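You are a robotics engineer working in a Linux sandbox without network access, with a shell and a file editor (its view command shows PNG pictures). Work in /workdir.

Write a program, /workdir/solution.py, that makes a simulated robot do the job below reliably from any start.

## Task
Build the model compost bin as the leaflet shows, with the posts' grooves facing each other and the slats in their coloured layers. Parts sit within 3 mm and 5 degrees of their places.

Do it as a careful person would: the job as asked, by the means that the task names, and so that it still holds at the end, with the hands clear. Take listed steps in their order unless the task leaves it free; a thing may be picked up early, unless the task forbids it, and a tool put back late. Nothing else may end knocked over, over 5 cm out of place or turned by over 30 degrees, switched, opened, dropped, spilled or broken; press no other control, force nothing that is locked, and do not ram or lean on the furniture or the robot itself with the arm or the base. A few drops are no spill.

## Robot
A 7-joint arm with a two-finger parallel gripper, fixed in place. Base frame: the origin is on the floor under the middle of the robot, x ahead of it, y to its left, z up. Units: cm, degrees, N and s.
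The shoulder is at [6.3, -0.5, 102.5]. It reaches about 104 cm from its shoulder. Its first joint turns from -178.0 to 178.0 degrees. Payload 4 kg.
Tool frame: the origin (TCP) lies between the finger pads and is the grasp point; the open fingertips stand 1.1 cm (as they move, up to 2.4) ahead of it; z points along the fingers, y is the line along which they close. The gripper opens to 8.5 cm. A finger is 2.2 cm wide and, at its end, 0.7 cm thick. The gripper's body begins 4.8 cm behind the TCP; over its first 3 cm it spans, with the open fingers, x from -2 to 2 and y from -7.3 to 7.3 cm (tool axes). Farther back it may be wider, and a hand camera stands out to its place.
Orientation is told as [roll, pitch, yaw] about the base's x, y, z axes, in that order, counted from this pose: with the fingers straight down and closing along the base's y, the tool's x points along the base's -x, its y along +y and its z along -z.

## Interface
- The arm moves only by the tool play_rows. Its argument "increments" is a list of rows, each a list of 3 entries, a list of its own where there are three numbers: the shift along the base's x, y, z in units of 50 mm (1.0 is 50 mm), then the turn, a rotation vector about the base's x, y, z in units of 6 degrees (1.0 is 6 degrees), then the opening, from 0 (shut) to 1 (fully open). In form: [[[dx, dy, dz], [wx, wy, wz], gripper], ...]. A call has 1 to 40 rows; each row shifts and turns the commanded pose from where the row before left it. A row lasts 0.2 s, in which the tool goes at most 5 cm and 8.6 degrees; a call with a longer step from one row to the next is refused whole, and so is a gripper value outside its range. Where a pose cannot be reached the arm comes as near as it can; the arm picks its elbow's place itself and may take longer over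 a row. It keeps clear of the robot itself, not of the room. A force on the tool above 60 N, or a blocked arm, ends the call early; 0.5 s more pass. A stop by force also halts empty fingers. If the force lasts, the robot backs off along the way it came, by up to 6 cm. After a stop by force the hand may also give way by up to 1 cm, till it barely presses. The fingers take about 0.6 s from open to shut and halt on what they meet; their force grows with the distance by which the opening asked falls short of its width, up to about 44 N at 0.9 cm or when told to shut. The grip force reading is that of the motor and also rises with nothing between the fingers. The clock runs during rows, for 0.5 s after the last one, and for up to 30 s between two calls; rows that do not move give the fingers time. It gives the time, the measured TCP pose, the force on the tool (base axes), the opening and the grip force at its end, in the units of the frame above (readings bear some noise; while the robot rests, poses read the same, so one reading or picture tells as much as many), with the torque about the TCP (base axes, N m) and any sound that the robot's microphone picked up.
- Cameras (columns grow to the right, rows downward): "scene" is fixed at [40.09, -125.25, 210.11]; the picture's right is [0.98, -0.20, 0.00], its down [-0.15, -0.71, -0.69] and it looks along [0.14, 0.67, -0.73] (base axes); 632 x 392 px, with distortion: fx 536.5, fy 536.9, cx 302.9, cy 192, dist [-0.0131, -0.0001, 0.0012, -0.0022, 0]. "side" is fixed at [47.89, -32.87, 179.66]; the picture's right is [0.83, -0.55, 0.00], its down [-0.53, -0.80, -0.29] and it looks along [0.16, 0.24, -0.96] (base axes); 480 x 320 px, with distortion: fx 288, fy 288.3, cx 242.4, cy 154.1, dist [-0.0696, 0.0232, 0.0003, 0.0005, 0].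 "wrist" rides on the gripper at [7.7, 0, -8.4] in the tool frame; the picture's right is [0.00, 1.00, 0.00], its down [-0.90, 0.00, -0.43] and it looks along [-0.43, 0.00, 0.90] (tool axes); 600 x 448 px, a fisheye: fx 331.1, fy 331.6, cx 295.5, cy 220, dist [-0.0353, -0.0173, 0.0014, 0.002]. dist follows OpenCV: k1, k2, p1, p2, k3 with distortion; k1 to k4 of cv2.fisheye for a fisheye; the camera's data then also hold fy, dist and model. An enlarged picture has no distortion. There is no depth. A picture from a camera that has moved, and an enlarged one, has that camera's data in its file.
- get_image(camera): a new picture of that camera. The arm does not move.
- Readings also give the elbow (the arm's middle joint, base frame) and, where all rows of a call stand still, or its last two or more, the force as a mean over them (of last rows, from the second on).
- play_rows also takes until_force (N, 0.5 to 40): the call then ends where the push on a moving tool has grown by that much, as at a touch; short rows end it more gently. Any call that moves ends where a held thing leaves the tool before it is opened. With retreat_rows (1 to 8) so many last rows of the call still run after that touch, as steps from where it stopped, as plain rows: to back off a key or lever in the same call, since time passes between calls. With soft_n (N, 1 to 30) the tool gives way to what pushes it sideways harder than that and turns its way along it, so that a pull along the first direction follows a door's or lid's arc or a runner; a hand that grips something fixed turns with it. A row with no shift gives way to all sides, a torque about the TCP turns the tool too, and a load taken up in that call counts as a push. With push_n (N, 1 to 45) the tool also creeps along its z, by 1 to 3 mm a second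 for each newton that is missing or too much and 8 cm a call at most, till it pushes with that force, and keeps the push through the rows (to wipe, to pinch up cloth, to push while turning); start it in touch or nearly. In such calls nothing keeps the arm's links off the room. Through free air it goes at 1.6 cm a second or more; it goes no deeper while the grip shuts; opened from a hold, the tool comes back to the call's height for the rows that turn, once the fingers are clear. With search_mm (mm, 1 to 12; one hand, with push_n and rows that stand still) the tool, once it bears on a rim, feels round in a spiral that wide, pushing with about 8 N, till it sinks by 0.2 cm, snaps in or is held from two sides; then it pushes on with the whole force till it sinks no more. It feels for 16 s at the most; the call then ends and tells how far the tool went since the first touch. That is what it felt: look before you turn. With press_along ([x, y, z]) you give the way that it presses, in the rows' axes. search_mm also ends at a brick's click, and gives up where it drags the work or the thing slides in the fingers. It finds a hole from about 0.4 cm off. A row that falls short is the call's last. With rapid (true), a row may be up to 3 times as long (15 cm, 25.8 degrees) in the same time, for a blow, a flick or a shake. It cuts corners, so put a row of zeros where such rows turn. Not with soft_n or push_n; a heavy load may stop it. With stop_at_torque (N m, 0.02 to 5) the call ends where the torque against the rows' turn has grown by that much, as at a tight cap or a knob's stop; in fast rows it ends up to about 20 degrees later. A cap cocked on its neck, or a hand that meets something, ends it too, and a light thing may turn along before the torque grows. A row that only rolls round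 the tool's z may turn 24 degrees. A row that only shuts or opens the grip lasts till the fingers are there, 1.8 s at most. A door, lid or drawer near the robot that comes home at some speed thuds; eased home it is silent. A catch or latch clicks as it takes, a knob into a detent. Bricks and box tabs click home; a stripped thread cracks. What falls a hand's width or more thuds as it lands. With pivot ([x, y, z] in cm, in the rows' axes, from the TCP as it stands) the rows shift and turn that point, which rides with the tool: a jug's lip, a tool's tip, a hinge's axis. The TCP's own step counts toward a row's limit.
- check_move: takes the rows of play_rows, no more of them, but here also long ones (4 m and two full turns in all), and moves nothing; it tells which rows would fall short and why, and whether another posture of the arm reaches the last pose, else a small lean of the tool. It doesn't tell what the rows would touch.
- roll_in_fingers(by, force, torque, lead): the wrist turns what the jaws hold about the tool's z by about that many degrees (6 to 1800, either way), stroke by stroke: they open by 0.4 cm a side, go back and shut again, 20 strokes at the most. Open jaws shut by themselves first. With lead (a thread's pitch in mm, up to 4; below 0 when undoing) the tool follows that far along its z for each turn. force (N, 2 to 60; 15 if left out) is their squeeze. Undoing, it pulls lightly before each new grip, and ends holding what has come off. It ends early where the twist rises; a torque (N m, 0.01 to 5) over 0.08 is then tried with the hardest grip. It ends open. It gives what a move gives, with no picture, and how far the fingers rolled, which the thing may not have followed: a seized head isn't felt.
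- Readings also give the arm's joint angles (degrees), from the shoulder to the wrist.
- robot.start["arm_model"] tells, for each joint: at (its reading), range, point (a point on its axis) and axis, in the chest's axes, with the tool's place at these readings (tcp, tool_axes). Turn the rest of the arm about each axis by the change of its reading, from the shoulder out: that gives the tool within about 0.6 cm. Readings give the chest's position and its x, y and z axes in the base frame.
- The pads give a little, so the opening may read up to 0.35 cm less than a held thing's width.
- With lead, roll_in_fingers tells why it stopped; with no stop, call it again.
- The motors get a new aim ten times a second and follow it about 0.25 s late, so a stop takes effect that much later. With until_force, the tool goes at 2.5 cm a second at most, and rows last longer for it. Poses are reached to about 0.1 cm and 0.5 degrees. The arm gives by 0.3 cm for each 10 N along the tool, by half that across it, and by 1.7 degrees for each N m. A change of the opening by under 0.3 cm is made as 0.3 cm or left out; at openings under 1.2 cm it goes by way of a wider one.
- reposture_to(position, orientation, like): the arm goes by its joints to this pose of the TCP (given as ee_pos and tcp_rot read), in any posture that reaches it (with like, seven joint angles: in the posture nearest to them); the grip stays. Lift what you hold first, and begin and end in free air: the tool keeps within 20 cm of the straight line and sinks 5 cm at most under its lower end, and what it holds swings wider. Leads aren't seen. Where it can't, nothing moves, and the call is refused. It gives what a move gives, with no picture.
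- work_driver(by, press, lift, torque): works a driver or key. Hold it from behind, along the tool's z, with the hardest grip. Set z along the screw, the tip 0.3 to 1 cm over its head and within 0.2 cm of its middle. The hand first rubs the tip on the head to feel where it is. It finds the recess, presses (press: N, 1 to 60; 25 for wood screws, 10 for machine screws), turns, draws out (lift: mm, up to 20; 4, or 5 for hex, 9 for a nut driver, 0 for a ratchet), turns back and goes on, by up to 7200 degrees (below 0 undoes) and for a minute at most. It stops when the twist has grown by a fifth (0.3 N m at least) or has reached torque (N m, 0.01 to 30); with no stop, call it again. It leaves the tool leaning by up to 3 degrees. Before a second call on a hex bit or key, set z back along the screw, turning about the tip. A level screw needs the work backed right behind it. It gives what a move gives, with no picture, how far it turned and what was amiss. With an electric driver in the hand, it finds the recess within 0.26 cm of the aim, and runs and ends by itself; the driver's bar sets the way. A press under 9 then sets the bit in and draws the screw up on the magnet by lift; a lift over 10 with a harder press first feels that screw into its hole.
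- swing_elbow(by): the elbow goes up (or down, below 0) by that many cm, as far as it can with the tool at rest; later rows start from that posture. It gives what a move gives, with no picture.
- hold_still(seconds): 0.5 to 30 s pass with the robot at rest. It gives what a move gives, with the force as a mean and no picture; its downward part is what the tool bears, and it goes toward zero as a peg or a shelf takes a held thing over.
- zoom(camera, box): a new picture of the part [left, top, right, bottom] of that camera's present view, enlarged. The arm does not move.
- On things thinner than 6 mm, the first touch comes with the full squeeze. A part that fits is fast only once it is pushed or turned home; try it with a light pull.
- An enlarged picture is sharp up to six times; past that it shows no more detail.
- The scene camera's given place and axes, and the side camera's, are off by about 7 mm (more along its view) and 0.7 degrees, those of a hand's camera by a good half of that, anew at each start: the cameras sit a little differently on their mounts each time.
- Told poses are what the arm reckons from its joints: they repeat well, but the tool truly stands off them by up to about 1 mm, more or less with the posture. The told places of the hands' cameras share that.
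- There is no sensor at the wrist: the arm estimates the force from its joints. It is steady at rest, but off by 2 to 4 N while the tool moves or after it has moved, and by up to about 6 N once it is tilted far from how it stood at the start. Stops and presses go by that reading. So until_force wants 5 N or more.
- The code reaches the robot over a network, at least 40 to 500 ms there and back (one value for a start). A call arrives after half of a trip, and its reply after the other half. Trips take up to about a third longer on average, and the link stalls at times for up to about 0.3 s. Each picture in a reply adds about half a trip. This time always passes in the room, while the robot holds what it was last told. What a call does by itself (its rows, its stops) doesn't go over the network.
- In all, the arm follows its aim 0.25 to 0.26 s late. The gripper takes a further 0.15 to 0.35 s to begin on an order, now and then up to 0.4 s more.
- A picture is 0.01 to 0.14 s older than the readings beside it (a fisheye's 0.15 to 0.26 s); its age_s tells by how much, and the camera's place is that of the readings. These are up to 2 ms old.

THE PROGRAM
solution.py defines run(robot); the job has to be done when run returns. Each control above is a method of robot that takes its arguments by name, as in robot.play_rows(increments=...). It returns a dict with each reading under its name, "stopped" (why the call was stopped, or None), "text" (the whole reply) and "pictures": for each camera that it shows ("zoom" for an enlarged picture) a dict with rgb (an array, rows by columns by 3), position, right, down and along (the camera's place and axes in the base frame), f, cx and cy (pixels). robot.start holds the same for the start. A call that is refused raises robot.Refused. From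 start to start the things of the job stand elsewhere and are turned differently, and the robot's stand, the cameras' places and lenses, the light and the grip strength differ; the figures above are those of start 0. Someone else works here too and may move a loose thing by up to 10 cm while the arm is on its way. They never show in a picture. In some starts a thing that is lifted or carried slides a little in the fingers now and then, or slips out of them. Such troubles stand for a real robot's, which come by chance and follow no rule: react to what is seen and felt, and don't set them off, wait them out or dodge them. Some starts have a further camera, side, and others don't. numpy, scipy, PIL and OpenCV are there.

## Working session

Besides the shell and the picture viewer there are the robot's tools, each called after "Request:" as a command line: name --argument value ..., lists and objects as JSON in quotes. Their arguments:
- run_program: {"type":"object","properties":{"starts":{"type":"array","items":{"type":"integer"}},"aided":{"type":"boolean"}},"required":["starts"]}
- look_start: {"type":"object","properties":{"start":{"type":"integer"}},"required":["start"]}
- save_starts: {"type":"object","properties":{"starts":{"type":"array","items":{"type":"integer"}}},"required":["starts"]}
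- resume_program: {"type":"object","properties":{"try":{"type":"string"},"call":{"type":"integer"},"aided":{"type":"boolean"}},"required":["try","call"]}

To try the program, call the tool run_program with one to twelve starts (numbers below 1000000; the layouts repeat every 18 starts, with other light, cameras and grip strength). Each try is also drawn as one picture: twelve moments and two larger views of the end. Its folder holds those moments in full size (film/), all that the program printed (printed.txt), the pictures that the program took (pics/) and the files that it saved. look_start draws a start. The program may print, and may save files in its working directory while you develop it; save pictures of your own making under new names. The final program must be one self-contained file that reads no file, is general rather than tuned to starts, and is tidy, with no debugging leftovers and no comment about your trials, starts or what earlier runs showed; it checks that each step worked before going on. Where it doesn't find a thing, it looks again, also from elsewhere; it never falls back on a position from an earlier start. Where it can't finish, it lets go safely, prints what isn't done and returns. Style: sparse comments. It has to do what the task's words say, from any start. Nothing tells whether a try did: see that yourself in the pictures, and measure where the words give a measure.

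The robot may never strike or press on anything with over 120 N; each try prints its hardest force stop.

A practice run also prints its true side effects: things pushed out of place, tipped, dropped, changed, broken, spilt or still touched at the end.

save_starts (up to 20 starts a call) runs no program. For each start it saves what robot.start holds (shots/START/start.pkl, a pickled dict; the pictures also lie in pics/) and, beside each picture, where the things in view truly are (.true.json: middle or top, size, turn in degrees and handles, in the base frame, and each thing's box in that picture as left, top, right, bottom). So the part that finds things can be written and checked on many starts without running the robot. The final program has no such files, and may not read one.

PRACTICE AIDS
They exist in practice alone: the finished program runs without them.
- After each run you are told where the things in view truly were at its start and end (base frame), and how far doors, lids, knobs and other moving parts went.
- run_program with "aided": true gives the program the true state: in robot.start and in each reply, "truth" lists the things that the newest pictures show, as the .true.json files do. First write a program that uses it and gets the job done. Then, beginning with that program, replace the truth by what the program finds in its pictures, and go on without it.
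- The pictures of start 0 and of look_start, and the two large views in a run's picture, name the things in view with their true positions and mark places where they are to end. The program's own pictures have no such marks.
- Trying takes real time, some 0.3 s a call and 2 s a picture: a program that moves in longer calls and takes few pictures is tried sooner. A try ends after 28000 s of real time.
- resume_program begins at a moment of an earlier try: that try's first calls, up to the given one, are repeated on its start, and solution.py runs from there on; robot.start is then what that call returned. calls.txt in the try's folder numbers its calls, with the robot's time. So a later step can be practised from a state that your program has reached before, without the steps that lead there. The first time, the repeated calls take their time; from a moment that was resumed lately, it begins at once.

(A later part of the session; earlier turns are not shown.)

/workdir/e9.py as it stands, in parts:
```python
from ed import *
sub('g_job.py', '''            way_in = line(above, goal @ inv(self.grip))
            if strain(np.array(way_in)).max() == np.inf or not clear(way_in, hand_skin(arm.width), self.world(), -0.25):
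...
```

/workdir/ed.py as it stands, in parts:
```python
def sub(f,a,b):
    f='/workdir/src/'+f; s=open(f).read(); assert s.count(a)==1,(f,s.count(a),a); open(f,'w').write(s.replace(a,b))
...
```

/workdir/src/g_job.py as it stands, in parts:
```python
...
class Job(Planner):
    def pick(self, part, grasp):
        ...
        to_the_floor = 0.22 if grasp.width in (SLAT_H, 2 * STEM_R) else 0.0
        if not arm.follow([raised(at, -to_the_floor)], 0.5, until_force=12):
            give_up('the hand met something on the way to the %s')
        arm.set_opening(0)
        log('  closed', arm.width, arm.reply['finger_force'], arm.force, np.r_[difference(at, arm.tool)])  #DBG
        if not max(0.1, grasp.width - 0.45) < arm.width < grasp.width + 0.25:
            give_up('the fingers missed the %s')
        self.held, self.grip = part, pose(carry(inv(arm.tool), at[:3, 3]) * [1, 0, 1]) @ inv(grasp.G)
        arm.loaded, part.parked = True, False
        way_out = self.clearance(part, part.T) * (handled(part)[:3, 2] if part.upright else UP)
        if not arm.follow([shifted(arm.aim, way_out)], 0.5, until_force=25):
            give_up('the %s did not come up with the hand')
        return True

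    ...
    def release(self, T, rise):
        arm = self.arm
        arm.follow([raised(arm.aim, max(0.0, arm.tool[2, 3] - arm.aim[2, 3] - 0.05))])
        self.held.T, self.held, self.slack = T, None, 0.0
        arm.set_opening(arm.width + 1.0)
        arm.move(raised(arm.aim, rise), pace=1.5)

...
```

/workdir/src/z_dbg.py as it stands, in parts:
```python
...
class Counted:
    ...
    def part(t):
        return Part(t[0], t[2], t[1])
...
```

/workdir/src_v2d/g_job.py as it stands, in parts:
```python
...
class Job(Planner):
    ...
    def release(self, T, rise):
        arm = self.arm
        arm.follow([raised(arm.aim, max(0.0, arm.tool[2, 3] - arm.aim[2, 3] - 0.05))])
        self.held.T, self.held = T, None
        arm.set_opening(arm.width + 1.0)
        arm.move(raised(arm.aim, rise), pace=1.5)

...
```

```bash
cd /workdir && cat build.py && cat src/z_dbg.py && cat an.sh && ls runs | tail -30
```

```text
import glob,sys,re
dev='--final' not in sys.argv
txt=''.join(open(f).read() for f in sorted(glob.glob('/workdir/src/[a-y]_*.py')))
if dev:
    import os
    txt+=''.join(open(f).read() for f in sorted(glob.glob('/workdir/src/z_*.py')))
    open('/workdir/sol.py','w').write(txt)
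    if '--drops' in sys.argv:
        txt=txt.replace('DROPS = {}','DROPS = dict(%s)'%sys.argv[sys.argv.index('--drops')+1])
    if '--upset' in sys.argv: txt=txt.replace('UPSET = False','UPSET = True')
    if '--resume' in sys.argv:
        import pickle,base64
        run,call=sys.argv[sys.argv.index('--resume')+1:][:2]
        st=pickle.load(open(f'/workdir/runs/{run}/dbg.pkl','rb'))['states']
        k=max(c for c in st if c<=int(call)); print('state of call',k,'built',len(st[k]['built']))
        txt=txt.replace('RESUME = None','RESUME = %r'%base64.b64encode(pickle.dumps((st[k],'--stale' in sys.argv))))
else:
    txt=''.join(l for l in txt.splitlines(True) if '#DBG' not in l)
    txt=txt.replace('        reason = job.build()\n        job.finish()','    reason = job.build()\n    job.finish()')
if '--lib' not in sys.argv: open('/workdir/solution.py','w').write(txt)
print(len(txt.splitlines()),'lines')


def overlay(v, items, sc=1):
    im = cv2.resize(v.rgb, None, fx=sc, fy=sc, interpolation=cv2.INTER_CUBIC)
    for shape, T, others, col in items:
        for a, b in (v.project(carry(T, v.visible(shape, T, others))) + 0.5) * sc - 0.5:
            a, b = a + 0.2 * (b - a), b + 0.2 * (a - b)
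            cv2.line(im, tuple((a * 16).astype(int)), tuple((b * 16).astype(int)), col, 1, cv2.LINE_AA, 4)
    return np.ascontiguousarray(im[::-1, ::-1, ::-1])


import os, pickle, time
np.set_printoptions(precision=2, suppress=True, linewidth=200)
DBG = dict(n=0, lines=[], shots=[], t0=time.time(), dir='.')


RESUME = None
DBG['calls'] = 0


class Counted:
    def __init__(self, robot):
        self.robot, self.start, self.Refused, self.last = robot, robot.start, robot.Refused, None

    def __getattr__(self, name):
        def call(**k):
            t = time.time()
            self.last = getattr(self.robot, name)(**k)
            DBG['calls'] += 1
            DBG['wait'] = DBG.get('wait', 0) + time.time() - t
            return self.last
        return call


def start_log(robot):
    DBG.update(n=0, lines=[], shots=[], grips=[], states={}, t0=time.time(), calls=0)
    return Counted(robot)


def save_state(job):
    def pack(p):
        return (p.kind, p.colour, p.T)
    if job.base and not job.held:
        DBG['states'][DBG['calls']] = dict(base=pack(job.base), fixtures=list(map(pack, job.fixtures)), loose=list(map(pack, job.loose)),
                                           built={k: pack(p) for k, p in job.built.items()}, homes=list(job.homes), mount=job.mount, white=job.white)


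def unpack_state(job, st):
    def part(t):
        return Part(t[0], t[2], t[1])
    job.base, job.fixtures, job.loose = part(st['base']), list(map(part, st['fixtures'])), list(map(part, st['loose']))
    job.built = {k: part(t) for k, t in st['built'].items()}
    job.homes, job.mount, job.white, job.calibrated = st['homes'], st['mount'], st['white'], True


def restore(job):
    if RESUME is None:
        return
    import base64
    st, stale = pickle.loads(base64.b64decode(RESUME))
    unpack_state(job, st)
    job.arm.opening = job.arm.width
    job.unsure = stale


def keep_grip(part, T, sigma, pads, found, scene):
    truth = [t for t in (scene.robot.last.get('truth') or []) if norm(np.array(t.get('centre', t.get('middle', [0, 0, 0]))) - carry(T, part.shape.middle)) < 2.5]
    DBG['grips'].append(dict(shot=len(DBG['shots']) - 1, kind=part.kind, T=T, sigma=sigma, pads=pads, found=found, truth=truth))
    if truth:
        c = np.array(truth[0].get('centre', truth[0].get('middle')))
        log('     truth - prior', pads[:3, :3].T @ (c - carry(T, part.shape.middle)), 'truth - found', pads[:3, :3].T @ (c - carry(found, part.shape.middle)), {k: v for k, v in truth[0].items() if k not in ('name', 'centre', 'box', 'middle')})


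def log(*a):
    DBG['lines'].append(' '.join(str(x) for x in a))
    with open(DBG['dir'] + '/log.txt', 'a') as f:
        f.write(DBG['lines'][-1] + '\n')


def keep_shot(shot, scene):
    DBG['shots'].append(({k: v for k, v in shot.items() if k != 'rgb'}, scene.arm.tool, scene.arm.width))


def show(tag, views, shape, T0, T, others, share, frame=None, always=False):
    if not always and (len(views) > 3 or views and views[0].fisheye is not None):
        log('  (%s share %.2f)' % (tag, share), T[:3, 3], '%.1f' % bearing(T[:3, 0]))
        return
    DBG['n'] += 1
    d = np.array(difference(T0, T))
    if frame is not None:
        M = inv(frame) @ T @ inv(T0) @ frame
        d = np.array(difference(np.eye(4), M))
    log('  [%03d] %s share %.2f' % (DBG['n'], tag, share), 'shot', len(DBG['shots']), T[:3, 3], '%.1f' % bearing(T[:3, 0]), 'moved', d.ravel())
    if views:
        im = np.hstack([overlay(v, [(shape, T, others, (255, 0, 0))]) for v in views])
        cv2.putText(im, '%03d %s %.2f' % (DBG['n'], tag, share), (4, 18), 0, 0.6, (255, 0, 255), 2)
        cv2.imwrite(DBG['dir'] + '/f%03d.jpg' % DBG['n'], im, [1, 88])


def show_all(scene, views):
    DBG['n'] += 1
    ims = [overlay(v, [(p.shape, p.T, scene.screens(p), (255, 0, 0)) for p in scene.parts()]) for v in views]
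    ims = [cv2.copyMakeBorder(im, 0, 600 - im.shape[0], 0, 600 - im.shape[1], 0) for im in ims]
    ims += [ims[0] * 0] * (-len(ims) % 4)
    cv2.imwrite(DBG['dir'] + '/f%03d.jpg' % DBG['n'], np.vstack([np.hstack(ims[k:k + 4]) for k in range(0, len(ims), 4)]), [1, 88])
    log('  [%03d] survey' % DBG['n'], sorted(p.name for p in scene.parts()), 'real %.0f' % (time.time() - DBG['t0']))
    DBG.setdefault('surveys', []).append([(p.kind, p.colour, p.T) for p in scene.parts()])


def note_reply(reply):
    extra = [l for l in reply['text'].splitlines() if any(w in l.lower() for w in ('sound', 'thud', 'click', 'short', 'left the', 'slid', 'slip'))]
    if reply['stopped'] or extra:
        log('   !! t %.1f' % reply['time_s'], reply['stopped'], extra)


def end_log(job):
    pickle.dump(dict(shots=DBG['shots'], mount=job.mount, camera=job.camera, surveys=DBG.get('surveys'), grips=DBG['grips'], states=DBG['states'], lumps=DBG.get('lumps'), white=job.white), open('dbg.pkl', 'wb'))
    print('built', len(job.built), 'real %.0f s' % (time.time() - DBG['t0']), 'waiting %.0f' % DBG['wait'], 'sim', job.arm.reply['time_s'], 'pics', len(DBG['shots']))


def pack_scene(job):
    return [(p.kind, p.colour, p.T) for p in job.parts()]


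def truth_of(job):
    return job.robot.last.get('truth') or []


def true_place(job, part, T):
    c = carry(T, part.shape.middle)
    near = [t for t in truth_of(job) if part.kind in t.get('name', '')]
    if not near:
        return ''
    t = min(near, key=lambda t: norm(np.array(t.get('centre', t.get('middle'))) - c))
    return 'truth - found %s %s' % (np.array(t.get('centre', t.get('middle'))) - c, {k: v for k, v in t.items() if k not in ('centre', 'box', 'middle')})


def note_lump(job, part, views, votes, centre, found):
    log('   lump', part.name, centre, 'shots', len(DBG['shots']) - len(views), len(DBG['shots']), found and (found[0], found[1][2]))
    DBG.setdefault('lumps', []).append(dict(shots=list(range(len(DBG['shots']) - len(views), len(DBG['shots']))), kind=part.kind, colour=part.colour,
                                            T=part.T, hints=list(part.hints), centre=centre, scene=pack_scene(job), truth=truth_of(job)))


def note_move(job, part, move):
    if isinstance(move, Drag):
        log('== drag', part.name, part.middle, move.shift, 'lean %.0f' % (180 - slant(move.at[:3, 2])), 'heading %.0f' % bearing(move.at[:3, 0]), move.at[:3, 3],
            't', job.arm.reply['time_s'], 'real %.0f' % (time.time() - DBG['t0']), 'call', DBG['calls'])
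    elif move:
        cost, grasp, goal, site = move
        at = job.arm.tool if job.held else part.T @ grasp.G
        log('==', site.key or 'rest z%.0f %s' % (slant(goal[:3, 2]), goal[:2, 3]), part.name, part.middle, 'z%.0f' % slant(part.T[:3, 2]), 'cost %.1f' % cost,
            'leans %.0f %.0f' % tuple((180 - slant(T[:3, 2])) * np.sign(T[2, 0] + 0.001) for T in (at, goal @ grasp.G)), 'w %.1f' % grasp.width, grasp.G[:3, 3],
            't', job.arm.reply['time_s'], 'real %.0f' % (time.time() - DBG['t0']), 'call', DBG['calls'])


DROPS = {}


def note_path(job, path):
    """Practice harness: lets go of the load somewhere along chosen carries."""
    if not job.held or len(path) < 4:
        return
    low = [carry(T, job.load())[:, 2].min() - TABLE for T in path]
    log('   carry', len(path), 'heights %.1f %.1f %.1f' % (min(low), np.median(low), max(low)))
    seed = int(abs(job.robot.start['ee_pos'][0] * 1000 + job.mount[0] * 1e6))
    rng = DBG.setdefault('rng', np.random.default_rng(seed))
    name = job.held.kind
    if job.held.upright and rng.random() < DROPS.get(name, 0) and DBG.get('dropped', 0) < DROPS.get('most', 99):
        DBG['dropped'] = DBG.get('dropped', 0) + 1
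        k = int(rng.integers(1, len(path) + 1))
        arm = job.arm
        rows = []
        for A, B in zip([arm.aim] + path[:k], path[:k]):
            shift, turn = difference(A, B)
            n = int(max(norm(shift) / 3.0, norm(turn) / 8)) + 1
            rows += [[(shift / n / 5).tolist(), (turn / n / 6).tolist(), 0.0]] * n
        for r in range(max(0, len(rows) - 2), len(rows)):
            rows[r] = rows[r][:2] + [min(1.0, (arm.width + 1.5) / FULL_OPENING)]
        rows += [[[0, 0, 0], [0, 0, 0], rows[-1][2]]] * 4 + [[[0, 0, 0], [0, 0, 0], 0.0]] * 5
        for r in range(0, len(rows), 40):
            arm.read(job.robot.play_rows(increments=rows[r:r + 40]))
        arm.aim = arm.tool
        log('   HARNESS dropped the', job.held.name, 'at', k, 'of', len(path), arm.tool[:3, 3], 'height %.1f' % low[k - 1])
        raise Trouble('harness drop')


UPSET = False


def upset(job, steady):
    if not UPSET or job.held.kind != 'slat':
        return steady
    rng = np.random.default_rng(DBG['calls'])
    pads = pose([0, 0, fingertip(job.arm.width) - 1.0])
    x, z, p = rng.uniform(-0.25, 0.25), rng.uniform(-0.4, 0.4), rng.uniform(-4, 4)
    log('   upset %.2f %.2f %.1f' % (x, z, p))
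    job.grip = pads @ pose([x, 0, z], ry(p)) @ inv(pads) @ job.grip
    return False
#!/bin/bash
# short account of the unusual events in runs
for r in "$@"; do echo "-- $r"; grep -n "TROUBLE\|keep\|lowered to [1-9]\|^== rest\|^== drag" runs/$r/log.txt | grep -v "^1[0-9][0-9]:   keep thermometer" | sed -E 's/ real [0-9]+//; s/ +/ /g' | cut -c1-135; done
020_start42
020_start43
020_start44
020_start49
020_start52
020_start53
021_start57
021_start58
021_start59
021_start60
021_start61
021_start62
021_start63
021_start64
021_start66
021_start67
021_start70
021_start71
022_start72
022_start73
022_start74
022_start75
022_start76
022_start77
022_start78
022_start79
022_start83
022_start84
022_start86
022_start87
```

```bash
cd /workdir && python - <<'E'
from ed import *
sub('g_job.py', "self.held.T, self.held, self.slack = T, None, 0.0", "self.held.T, self.held = T, None")
sub('g_job.py', "arm.loaded, part.parked = True, False", "arm.loaded, part.parked, self.slack = True, False, 0.0")
E
python build.py --upset --resume 022_start74 192 && sed -n 185,200p runs/022_start74/calls.txt
```

```text
state of call 192 built 5
2257 lines
185 420.6 s play_rows
186 422.8 s play_rows
187 424.9 s play_rows
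188 426.3 s play_rows
189 428.1 s play_rows
190 429.8 s play_rows
191 431.5 s play_rows
192 431.8 s zoom
193 436.5 s play_rows
194 441.9 s play_rows
195 443.9 s play_rows
196 444.1 s zoom
197 445.7 s play_rows
198 448.9 s play_rows
199 450.8 s play_rows
200 453.6 s play_rows
```

Request:
resume_program --try "022_start74" --call 192 --aided true

```text
start 74: the program ran to its end; ended at 1437 s after 474 calls; force stops 0; side effects: none; picture: runs/023_start74/film.png
truly, at the start (base frame, cm): compost bin base middle [58.7, -4.3, 75.1], turned -89.0 degrees; brown slat middle [68.5, 16.0, 76.0], turned -90.0 degrees; brown slat middle [73.5, 16.0, 76.0], turned -90.0 degrees; brown slat middle [48.5, 16.0, 76.0], turned -90.0 degrees; brown slat middle [53.5, 16.0, 76.0], turned -90.0 degrees; green slat middle [53.5, 31.7, 76.0], turned -90.0 degrees; green slat middle [58.5, 31.7, 76.0], turned -90.0 degrees; green slat middle [63.5, 31.7, 76.0], turned -90.0 degrees; green slat middle [63.5, 16.0, 76.0], turned -90.0 degrees; yellow slat middle [48.5, 31.7, 76.0], turned -90.0 degrees; yellow slat middle [73.5, 31.7, 76.0], turned -90.0 degrees; yellow slat middle [58.5, 16.0, 76.0], turned -90.0 degrees; yellow slat middle [68.5, 31.7, 76.0], turned -90.0 degrees; grooved post middle [45.7, -22.7, 79.9], turned 0.0 degrees; grooved post middle [45.7, -29.5, 79.9], turned -90.0 degrees; grooved post middle [45.7, -36.3, 79.9], turned 180.0 degrees
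truly, at the end (base frame, cm): compost bin base middle [58.7, -4.3, 75.1], turned -89.0 degrees; brown slat middle [51.7, -4.5, 77.8], turned 91.0 degrees; brown slat middle [65.8, -4.3, 77.8], turned 91.0 degrees; brown slat middle [58.7, 2.6, 77.8], turned -179.0 degrees; brown slat middle [58.8, -11.3, 77.8], turned -179.0 degrees; green slat middle [58.7, 2.7, 81.0], turned -179.0 degrees; green slat middle [65.8, -4.3, 81.0], turned -89.0 degrees; green slat middle [51.7, -4.4, 81.0], turned -89.0 degrees; green slat middle [58.9, -11.4, 81.0], turned -180.0 degrees; yellow slat middle [58.8, -11.4, 84.2], turned -180.0 degrees; yellow slat middle [65.8, -4.2, 84.2], turned 91.0 degrees; yellow slat middle [51.7, -4.4, 84.2], turned -89.0 degrees; yellow slat middle [58.7, 2.7, 84.2], turned 1.0 degrees; grooved post middle [51.8, -11.4, 80.3], turned 1.0 degrees; grooved post middle [65.8, -11.3, 80.3], turned 91.0 degrees; grooved post middle [51.7, 2.6, 80.3], turned -90.0 degrees
trouble: the slat found no rest on its posts
built 19 real 850 s waiting 783 sim 1437.2 pics 96
```

```bash
cd /workdir && grep -v "^    h \|carry\|refit\|colour" runs/023_start74/log.txt | sed -E 's/ +/ /g' | cut -c1-210 | head -150
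```

```text
== ('slat', 1, 0) brown slat [73.59 16.11 76. ] z0 cost 0.9 leans 15 15 w 0.6 [-1.37 0. 4.07] t 431.8 real 4 call 1
 closed 0.61 21.7 [ 0.3 -1.2 1.1] [ 0.01 0.05 0.04 0.01 -0.03 0.09]
 elbow [ 15.6 59.4 28.9 36.3 -9.4 87.5 -89.1]
 tight 0.83 loose 0.86 [-0.03 -0.01 0.08 -0.02 -1.62 0.09]
 truth - prior [-0.08 0.01 -0.15] truth - found [-0.02 0.02 -0.14] {'size': [12.7, 0.6, 3.2], 'yaw': 90.0, 'tilt': 0, 'foot_top_z': [88.3, 91.6]}
 [005] grip brown slat share 0.83 shot 5 [72.72 -0.06 88.27] -89.6 moved [-0.06 -0.01 -0.01 -0.02 -0.07 0.07]
 upset 0.10 0.25 -1.2
 !! t 472.9 stopped in row 11: the force on the tool changed by as much as was asked; the commanded pose now lies on the row's line, as far along as the tool got []
 squared [ 0.23 -0.01 -0.2 ] [ 0.1 -2.2 1.3]
 truth - prior [-0.12 0.03 -0.15] truth - found [ 0.04 -0.03 -0.08] {'size': [12.7, 0.6, 3.2], 'yaw': 90.0, 'tilt': 0, 'foot_top_z': [87.9, 91.1]}
 [006] grip brown slat share 0.85 shot 6 [66.67 -4.08 87.81] -89.5 moved [-0.15 0.06 -0.07 0.06 -0.13 -0. ]
 settled 0 0.023
 lowered to -0.09 (0, 0)
 adopted ('slat', 1, 0) 0.13 [ 0.09 -0. 0.08 -0.07 -0. 0.02]
== ('slat', 3, 0) brown slat [68.56 16.15 76.03] z0 cost 1.0 leans 15 15 w 0.6 [ 1.37 -0. 4.07] t 500.8 real 54 call 32
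 closed 0.61 21.9 [ 0. -0.4 2. ] [ 0.02 -0.08 0.03 0.28 -0.1 0.07]
 elbow [-38.6 43. -36.6 59.3 9.1 86.5 99.2]
 tight 0.93 loose 0.93 [-0.03 -0.04 0. -0.04 2.29 -0.03]
 truth - prior [ 0.03 -0.05 -0.02] truth - found [ 0.04 -0.01 -0.15] {'size': [12.7, 0.6, 3.2], 'yaw': 90.0, 'tilt': 0, 'foot_top_z': [96.7, 99.9]}
 [011] grip brown slat share 0.93 shot 11 [ 58.91 -12.41 96.55] -89.5 moved [-0.01 -0.04 0.13 -0.01 0.18 -0.02]
 upset 0.12 0.20 -0.3
 !! t 548.1 stopped in row 10: the force on the tool changed by as much as was asked; the commanded pose now lies on the row's line, as far along as the tool got []
 squared [ 0.16 -0.06 -0.17] [-0.1 -1.3 2.3]
 truth - prior [-0.1 -0.07 -0.15] truth - found [-0. -0.05 -0.1 ] {'size': [12.7, 0.6, 3.2], 'yaw': 90.0, 'tilt': 0, 'foot_top_z': [87.9, 91.1]}
 [012] grip brown slat share 0.89 shot 12 [51.05 -4.57 87.8 ] -89.5 moved [-0.1 -0.01 -0.05 0.01 -0.11 -0.02]
 settled 1 0.021
 lowered to -0.07 (0, 0)
 off [-0.16 0.02 -0.11] [-0. 0.1 0.03] [-31.2 35.5 -22. 94.7 -2.7 55.2 104.7]
 adopted ('slat', 3, 0) 0.08 [-0.03 -0.01 0.06 -0.09 -0. 0.01]
== ('slat', 0, 0) brown slat [53.56 16.12 75.99] z0 cost 1.5 leans -15 -15 w 0.6 [ 1.37 -0. 4.07] t 579.6 real 111 call 67
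 closed 0.61 21.6 [-0.1 -0.9 1.4] [ 0.07 -0.05 0.02 -0.12 -0.09 -0.19]
 tight 0.67 loose 0.77 [-0.19 -0.03 0.47 0.02 1.49 -0.02]
 truth - prior [0. 0.05 0.34] truth - found [ 0.16 0.09 -0.15] {'size': [12.7, 0.6, 3.2], 'yaw': -180.0, 'tilt': 2, 'foot_top_z': [90.2, 93.9]}
 [019] grip brown slat share 0.77 shot 18 [ 58.64 -18.31 90.3 ] 0.4 moved [-0.19 -0.03 0.47 0.02 1.49 -0.02]
 upset 0.25 0.28 -2.3
 !! t 623.5 stopped in row 11: the force on the tool changed by as much as was asked; the commanded pose now lies on the row's line, as far along as the tool got []
 squared [ 0.19 -0.11 -0.38] [ 0.1 -0.9 1.4]
 truth - prior [-0.01 0.08 -0.09] truth - found [ 0.13 0.07 -0.09] {'size': [12.7, 0.6, 3.2], 'yaw': -179.0, 'tilt': 0, 'foot_top_z': [87.8, 91.0]}
 [020] grip brown slat share 0.81 shot 19 [ 58.74 -12.14 87.74] 0.8 moved [-0.13 0.01 0.01 -0.04 -0.37 0.19]
 settled 0 0.048
 lowered to -0.08 (0, 0)
 adopted ('slat', 0, 0) 0.06 [ 0. -0.02 0.05 0.1 -0.02 0.06]
== ('slat', 2, 0) brown slat [48.54 16.09 75.98] z0 cost 1.5 leans -15 -15 w 0.6 [ 1.37 -0. 4.07] t 651.5 real 167 call 99
 closed 0.61 21.3 [ 0.3 -0.7 2.1] [-0. 0.03 -0.07 0.07 -0.08 -0.21]
 tight 0.69 loose 0.86 [-0.29 -0.04 0.26 -0.01 -1.05 0.05]
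 truth - prior [-0.11 -0.02 0.01] truth - found [ 0.2 0.02 -0.24] {'size': [12.7, 0.6, 3.2], 'yaw': -179.0, 'tilt': 0, 'foot_top_z': [96.7, 99.9]}
 [027] grip brown slat share 0.86 shot 25 [58.22 6.22 96.52] 0.6 moved [-0.29 -0.04 0.26 -0.01 -1.05 0.05]
 upset -0.21 -0.28 -2.8
TROUBLE the slat found no rest on its posts t 688.6 call 115 [60.44 3.43 88.5 ]
 tight 0.34 loose 0.94 [ 0.09 0. -0.24 -0.05 16.12 -0.07]
 truth - prior [0.54 0.04 0.12] truth - found [0.06 0.03 0.04] {'size': [12.7, 0.6, 3.2], 'yaw': -179.0, 'tilt': 16, 'foot_top_z': [86.2, 92.8]}
 [028] grip brown slat share 0.94 shot 26 [59.49 3.43 88.01] 0.7 moved [ 0.09 0. -0.24 -0.05 16.12 -0.07]
== rest z0 [68.56 16.15] brown slat [48.49 16.17 75.96] z0 cost 13.3 leans -11 -27 w 0.6 [ 1.98 -0.03 3.6 ] t 693.2 real 208 call 118
 tight 0.88 loose 0.88 [ 0.05 -0.02 -0. 0.02 0.18 0.02]
 truth - prior [ 0.12 -0.04 0.01] truth - found [ 0.08 -0.01 0.01] {'size': [12.7, 0.6, 3.2], 'yaw': -90.0, 'tilt': 0, 'foot_top_z': [83.1, 86.3]}
 [030] grip brown slat share 0.88 shot 28 [65.01 16.24 83.14] 89.8 moved [ 0.05 -0.02 0. 0.02 0.15 0.02]
 upset 0.16 -0.26 -1.0
 settled 2 0.039
 lowered to 0.19 (0, 0)
 lump brown slat [68.5 16.03 76.77] shots 28 32 (array([68.59, 16.01, 76.47]), array([ 0. , 1. , -0.01]))
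 [031] examine brown slat share 0.61 shot 32 [68.68 15.99 74.42] -89.9 moved [ 0.14 0. 0.24 -0.24 -3.22 -0.03]
 keep brown slat 0.61 gap -0.51 [68.63 15.99 76.02] [ 0. -1. 0.] [-0.04 0. 1. ] truth - found [-0.13 -0.09 -0.02] {'name': 'brown slat', 'size': [12.7, 0.6, 3.2], 'yaw': -90.0, 'tilt': 0, 'foot_top_z': [74.4, 7
== ('slat', 2, 0) brown slat [68.63 15.99 76.02] z2 cost 1.6 leans 5 5 w 0.6 [ 2.62 -0. 3.81] t 747.9 real 251 call 142
 closed 0.61 21.7 [-0.3 -1.7 2.2] [ 0.05 -0.07 -0.06 -0.03 0.05 -0.19]
 tight 0.89 loose 0.93 [-0.01 -0.02 0.05 -0.01 -1.98 -0.04]
 truth - prior [-0.07 0.03 -0.09] truth - found [-0.02 0.05 -0.08] {'size': [12.7, 0.6, 3.2], 'yaw': -179.0, 'tilt': 0, 'foot_top_z': [90.7, 93.9]}
 [035] grip brown slat share 0.89 shot 36 [58.43 9.65 90.62] -179.0 moved [-0.05 -0.01 -0.01 -0.02 -0.05 -0.07]
 upset -0.09 0.26 -1.1
 !! t 784.9 stopped in row 11: the force on the tool changed by as much as was asked; the commanded pose now lies on the row's line, as far along as the tool got []
 squared [ 0.36 0.02 -0.23] [ 0.3 -0.3 1.2]
 truth - prior [ 0.02 0.06 -0.16] truth - found [-0.07 0.07 -0.16] {'size': [12.7, 0.6, 3.2], 'yaw': -179.0, 'tilt': 0, 'foot_top_z': [87.9, 91.1]}
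 [036] grip brown slat share 0.74 shot 37 [59.09 3.47 87.75] -179.0 moved [ 0.09 -0.01 -0. 0.01 -0.05 -0.04]
 settled 1 0.011
 lowered to -0.12 (0, 0)
 adopted ('slat', 2, 0) 0.08 [ 0. -0. 0.08 0. -0.04 -0.11]
== ('slat', 3, 1) green slat [63.52 31.78 76.05] z0 cost 0.8 leans 15 15 w 0.6 [-1.37 0. 4.07] t 814.9 real 310 call 173
 closed 0.61 21.7 [ 0.7 -2.1 1.2] [-0.03 0.03 -0.07 -0.32 -0.09 -0.12]
 tight 0.89 loose 0.93 [ 0.06 -0.04 0.07 0. -0.97 -0.03]
 truth - prior [-0.04 0. -0.06] truth - found [-0.09 0.05 -0.08] {'size': [12.7, 0.6, 3.2], 'yaw': -90.0, 'tilt': 0, 'foot_top_z': [96.7, 99.9]}
 [042] grip green slat share 0.89 shot 42 [ 58.55 -12.4 96.65] 90.3 moved [ 0.05 -0.04 0.02 -0.01 0.04 -0.03]
 upset 0.02 0.11 3.0
 elbow [-33.8 32.3 -28.9 93.2 3.8 60. 97.1]
 !! t 858.2 stopped in row 9: the force on the tool changed by as much as was asked; the commanded pose now lies on the row's line, as far along as the tool got []
 squared [ 0.06 -0.04 -0.03] [ 0.3 -0.5 1.4]
 truth - prior [-0.17 -0.02 -0.19] truth - found [ 0.02 -0.01 -0.15] {'size': [12.7, 0.6, 3.2], 'yaw': -89.0, 'tilt': 0, 'foot_top_z': [87.9, 91.1]}
 [043] grip green slat share 0.93 shot 43 [50.91 -4.59 87.74] 90.7 moved [-0.2 -0.01 -0.03 0.01 0.06 0.02]
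 settled 1 0.022
 lowered to -0.12 (0, 0)
 adopted ('slat', 3, 1) 0.13 [ 0.03 -0.01 0.11 -0.11 -0. -0.08]
== ('slat', 1, 1) green slat [58.49 31.76 76.03] z0 cost 0.8 leans 15 15 w 0.6 [ 1.37 -0. 4.07] t 882.7 real 367 call 204
 off [-0.13 -0.01 -0.13] [0.2 0. 0.13] [ 45.9 57.5 29. 36.4 -11.2 96.9 -118.5]
 elbow [ 45.7 57.8 29. 35.5 -11.3 97.5 -118.5]
 closed 0.61 21.9 [0.5 0.5 0.4] [ 0.04 -0. 0.01 -0.24 0.31 -0.12]
 tight 0.90 loose 0.93 [-0.03 0.01 0.24 -0.01 -2.37 0.12]
 truth - prior [0. 0. 0.04] truth - found [ 0.07 -0.01 -0.06] {'size': [12.7, 0.6, 3.2], 'yaw': -90.0, 'tilt': 0, 'foot_top_z': [88.2, 91.4]}
 [048] grip green slat share 0.90 shot 48 [72.79 -0.16 88.13] 90.1 moved [-0.07 0.01 0.1 -0.01 0.09 0.09]
 upset 0.20 -0.26 3.2
 !! t 927.4 stopped in row 9: the force on the tool changed by as much as was asked; the commanded pose now lies on the row's line, as far along as the tool got []
 squared [0.2 0.05 0.34] [0.4 0. 0.9]
 off [-0.19 -0.03 -0.04] [ 0.1 0.49 -0. ] [ 14.9 47.8 26.3 60.9 -7.6 73.9 -84. ]
 truth - prior [-0.15 -0. -0.18] truth - found [ 0.09 -0.01 -0.13] {'size': [12.7, 0.6, 3.2], 'yaw': -90.0, 'tilt': 0, 'foot_top_z': [87.9, 91.1]}
 [049] grip green slat share 0.86 shot 49 [66.79 -3.94 87.75] 90.6 moved [-0.24 0.01 -0.05 -0.01 0.01 0.17]
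 settled 2 0.060
 lowered to -0.11 (0, 0)
 adopted ('slat', 1, 1) 0.17 [ 0.03 -0. 0.16 -0.01 0. 0.09]
== ('slat', 0, 1) green slat [63.56 16.14 76.06] z0 cost 0.9 leans 10 10 w 0.6 [-2.25 0. 3.8 ] t 954.8 real 427 call 238
 closed 0.61 21.8 [-0.1 0.1 1.1] [ 0.08 -0.01 -0.08 -0.03 0.1 0.12]
 off [ 0.02 -0.01 -0.17] [-0. 0. 0.27] [-23.8 28.1 -2.4 84. -3.1 58.7 23.9]
 truth - prior [-0.17 0.05 -0.04] truth - found [-0.09 0.08 -0.03] {'size': [12.7, 0.6, 3.2], 'yaw': -180.0, 'tilt': 0, 'foot_top_z': [93.8, 97.1]}
 [054] grip green slat share 0.96 shot 54 [ 58.79 -18.32 93.78] 0.2 moved [-0.08 -0.04 -0.01 -0.05 -0.06 -0.03]
 upset -0.12 0.11 -3.3
 !! t 998.0 stopped in row 11: the force on the tool changed by as much as was asked; the commanded pose now lies on the row's line, as far along as the tool got []
 squared [ 0.37 -0.1 -0.07] [-0.6 0.1 1.5]
 truth - prior [ 0.1 0.05 -0.14] truth - found [-0.03 0.05 -0.14] {'size': [12.7, 0.6, 3.2], 'yaw': -180.0, 'tilt': 0, 'foot_top_z': [87.8, 91.1]}
 [055] grip green slat share 0.96 shot 55 [ 59.26 -12.15 87.77] 0.6 moved [ 0.13 0. 0. 0.01 -0.06 0.05]
 settled 1 0.020
 lowered to -0.11 (0, 0)
 adopted ('slat', 0, 1) 0.15 [ 0. -0.01 0.14 -0. -0.02 -0.06]
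== ('slat', 2, 1) green slat [53.53 31.74 76.03] z0 cost 1.0 leans 10 10 w 0.6 [-2.25 0. 3.8 ] t 1022.0 real 481 call 269
 elbow [ 11.4 38.4 -28.2 76.3 9.9 63.7 52.8]
 closed 0.61 21.9 [ 0.3 -1.1 0.2] [ 0. 0.02 -0.05 -0.27 0.01 -0.1 ]
 off [-0.06 -0.02 -0.15] [-0.1 0.1 0.11] [19.2 24.3 10.5 90.3 -3.1 56. -8.1]
 tight 0.93 loose 0.97 [-0.05 -0.01 0.04 0.01 -1.07 -0.08]
 truth - prior [-0.11 0.06 -0.1 ] truth - found [-0.03 0.07 -0.1 ] {'size': [12.7, 0.6, 3.2], 'yaw': -180.0, 'tilt': 0, 'foot_top_z': [93.8, 97.0]}
 [061] grip green slat share 0.93 shot 60 [58.55 9.77 93.71] 0.5 moved [-0.07 -0.01 -0. 0. -0.05 -0.09]
 upset 0.07 -0.39 0.8
 !! t 1060.5 stopped in row 8: the force on the tool changed by as much as was asked; the commanded pose now lies on the row's line, as far along as the tool got []
 squared [0.11 0.1 0.48] [-0.3 -1.5 1.3]
 off [-0.11 -0.06 -0.03] [-0.4 0.7 0.04] [11.7 27.8 11. 96.4 -6.4 47.3 2. ]
 truth - prior [-0.01 0.04 -0.13] truth - found [ 0.07 0.02 -0.12] {'size': [12.7, 0.6, 3.2], 'yaw': -180.0, 'tilt': 0, 'foot_top_z': [87.9, 91.1]}
 [062] grip green slat share 0.90 shot 61 [58.65 3.52 87.77] 0.4 moved [-0.08 0.01 -0.02 0. 0.01 0.1 ]
 settled 0 0.016
 lowered to -0.13 (0, 0)
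 adopted ('slat', 2, 1) 0.18 [ 0. 0.07 0.16 0. -0.02 -0.09]
== ('slat', 1, 2) yellow slat [73.49 31.74 76.05] z0 cost 1.0 leans 20 20 w 0.6 [-0.49 0. 4.03] t 1084.5 real 534 call 300
 closed 0.61 21.7 [-1.9 -1.3 0.6] [ 0.08 0.05 -0.03 0.21 0.07 -0.06]
 elbow [ 16.4 60.3 35.7 26.5 -10.5 97.1 -87.7]
 tight 0.88 loose 0.97 [-0.07 0.01 0.15 0. -2.58 0.05]
 truth - prior [-0.08 0.04 -0.13] truth - found [ 0.03 0.03 -0.26] {'size': [12.7, 0.6, 3.2], 'yaw': 91.0, 'tilt': 0, 'foot_top_z': [93.7, 97.0]}
 [067] grip yellow slat share 0.97 shot 66 [72.83 0.01 93.55] -89.1 moved [-0.07 0.01 0.15 0. -2.58 0.05]
 upset 0.14 0.31 -1.4
 !! t 1124.9 stopped in row 11: the force on the tool changed by as much as was asked; the commanded pose now lies on the row's line, as far along as the tool got []
 squared [ 0.24 -0. -0.39] [-0.4 0.8 1.3]
 truth - prior [-0.27 0.09 -0.27] truth - found [-0.12 0.05 -0.2 ] {'size': [12.7, 0.6, 3.2], 'yaw': 91.0, 'tilt': 1, 'foot_top_z': [87.9, 91.1]}
 [068] grip yellow slat share 0.89 shot 67 [66.75 -4.18 87.76] -89.2 moved [-0.15 0.04 -0.07 0.13 -0.02 -0.21]
 settled 2 0.051
 lowered to -0.14 (0, 0)
 adopted ('slat', 1, 2) 0.34 [ 0.04 -0.03 0.27 -0.57 -0.01 0.19]
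== ('slat', 2, 2) yellow slat [68.54 31.82 75.99] z0 cost 0.0 leans 0 0 w 0.6 [0. 0. 3.82] t 1145.3 real 590 call 330
 closed 0.61 21.6 [-0.1 -1.2 0.2] [ 0.07 -0.03 0.01 -0.04 0.07 0.03]
```

```bash
cd /workdir && grep  "upset\|squared\|lowered\|TROUBLE\|adopted\|truth - found" runs/023_start74/log.txt | sed -E 's/ +/ /g; s/\{.*yaw/yaw/' | cut -c1-150 | tail -32; python build.py --upset --resume 022_start75 187
```

```text
 squared [0.11 0.1 0.48] [-0.3 -1.5 1.3]
 truth - prior [-0.01 0.04 -0.13] truth - found [ 0.07 0.02 -0.12] yaw': -180.0, 'tilt': 0, 'foot_top_z': [87.9, 91.1]}
 lowered to -0.13 (0, 0)
 adopted ('slat', 2, 1) 0.18 [ 0. 0.07 0.16 0. -0.02 -0.09]
 truth - prior [-0.08 0.04 -0.13] truth - found [ 0.03 0.03 -0.26] yaw': 91.0, 'tilt': 0, 'foot_top_z': [93.7, 97.0]}
 upset 0.14 0.31 -1.4
 squared [ 0.24 -0. -0.39] [-0.4 0.8 1.3]
 truth - prior [-0.27 0.09 -0.27] truth - found [-0.12 0.05 -0.2 ] yaw': 91.0, 'tilt': 1, 'foot_top_z': [87.9, 91.1]}
 lowered to -0.14 (0, 0)
 adopted ('slat', 1, 2) 0.34 [ 0.04 -0.03 0.27 -0.57 -0.01 0.19]
 truth - prior [-0.04 -0.02 0.03] truth - found [-0.03 -0. 0.17] yaw': 0.0, 'tilt': 0, 'foot_top_z': [93.7, 97.0]}
 upset 0.14 -0.34 -1.9
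 squared [ 0.18 -0.05 0.56] [ 0. -0.6 -0.4]
 truth - prior [-0.15 0.06 -0.06] truth - found [ 0. 0.06 -0.04] yaw': 1.0, 'tilt': 0, 'foot_top_z': [87.8, 91.1]}
 lowered to -0.09 (0, 0)
 adopted ('slat', 2, 2) 0.18 [ 0.12 0.05 0.14 0.01 -0.3 -0.05]
 truth - prior [ 0.01 0.04 -0.06] truth - found [-0. -0. -0.12] yaw': -89.0, 'tilt': 0, 'foot_top_z': [93.7, 97.0]}
 upset 0.10 0.12 -2.5
 squared [-0.05 -0. -0.09] [ 0. -0.7 1.8]
 truth - prior [-0.05 0.01 -0.15] truth - found [ 0.05 0.01 -0.13] yaw': -89.0, 'tilt': 1, 'foot_top_z': [87.9, 91.1]}
 lowered to -0.09 (0, 0)
 adopted ('slat', 3, 2) 0.25 [ 0.07 0.01 0.21 0.22 0. -0.26]
 truth - prior [-0.17 -0.02 -0.02] truth - found [-0.09 0. -0.02] yaw': -180.0, 'tilt': 0, 'foot_top_z': [93.7, 96.9]}
 upset -0.15 0.09 3.8
 squared [ 0.07 -0.12 0. ] [-0.5 -1. 0.8]
 truth - prior [ 0.05 0.06 -0.17] truth - found [-0.02 0.07 -0.16] yaw': -179.0, 'tilt': 1, 'foot_top_z': [87.9, 91.1]}
 lowered to -0.14 (0, 0)
 adopted ('slat', 0, 2) 0.22 [-0.01 0.01 0.18 0.08 0.26 -0.25]
 lowered to -0.01 (0, 0)
 adopted ('lid',) 0.10 [ 0.04 0.05 -0.04 0.17 0.04 -0.19]
 lowered to 0.04 (0, 0)
 adopted ('thermometer',) 0.15 [ 0.02 -0.04 -0.12 0.01 0.11 -1.62]
state of call 187 built 5
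2257 lines
```

Request:
resume_program --try "022_start75" --call 187 --aided true

```text
start 75: the program ran to its end; ended at 1687 s after 621 calls; force stops 0; side effects: none; picture: runs/024_start75/film.png
truly, at the start (base frame, cm): compost bin base middle [56.6, -9.6, 75.1], turned 90.0 degrees; brown slat middle [68.5, 11.0, 76.0], turned -90.0 degrees; brown slat middle [73.5, 11.0, 76.0], turned -90.0 degrees; brown slat middle [48.5, 11.0, 76.0], turned -90.0 degrees; brown slat middle [53.5, 11.0, 76.0], turned -90.0 degrees; green slat middle [53.5, 26.7, 76.0], turned -90.0 degrees; green slat middle [58.5, 26.7, 76.0], turned -90.0 degrees; green slat middle [63.5, 26.7, 76.0], turned -90.0 degrees; green slat middle [63.5, 11.0, 76.0], turned -90.0 degrees; yellow slat middle [48.5, 26.7, 76.0], turned -90.0 degrees; yellow slat middle [73.5, 26.7, 76.0], turned -90.0 degrees; yellow slat middle [58.5, 11.0, 76.0], turned -90.0 degrees; yellow slat middle [68.5, 26.7, 76.0], turned -90.0 degrees; grooved post middle [48.4, -27.2, 79.9], turned -4.0 degrees; grooved post middle [48.0, -34.0, 79.9], turned -94.0 degrees; grooved post middle [47.5, -40.8, 79.9], turned 176.0 degrees
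truly, at the end (base frame, cm): compost bin base middle [56.6, -9.6, 75.1], turned 90.0 degrees; brown slat middle [63.6, -9.6, 77.8], turned 90.0 degrees; brown slat middle [49.6, -9.7, 77.8], turned 91.0 degrees; brown slat middle [56.7, -16.7, 77.8], turned 0.0 degrees; brown slat middle [56.6, -2.7, 77.8], turned -180.0 degrees; green slat middle [56.6, -2.7, 81.0], turned 1.0 degrees; green slat middle [63.6, -9.6, 81.0], turned 90.0 degrees; green slat middle [49.6, -9.7, 81.0], turned -89.0 degrees; green slat middle [56.7, -16.7, 81.0], turned -180.0 degrees; yellow slat middle [56.5, -2.7, 84.2], turned 1.0 degrees; yellow slat middle [56.7, -16.6, 84.2], turned -179.0 degrees; yellow slat middle [49.6, -9.8, 84.2], turned 90.0 degrees; yellow slat middle [63.6, -9.6, 84.2], turned 90.0 degrees; grooved post middle [49.7, -16.7, 80.3], turned 1.0 degrees; grooved post middle [49.6, -2.7, 80.3], turned -90.0 degrees; grooved post middle [63.6, -2.6, 80.3], turned -179.0 degrees
trouble: the slat found no rest on its posts
trouble: a part slipped out of the fingers
trouble: the slat found no rest on its posts
trouble: a part slipped out of the fingers
built 19 real 1109 s waiting 1029 sim 1686.9 pics 129
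```

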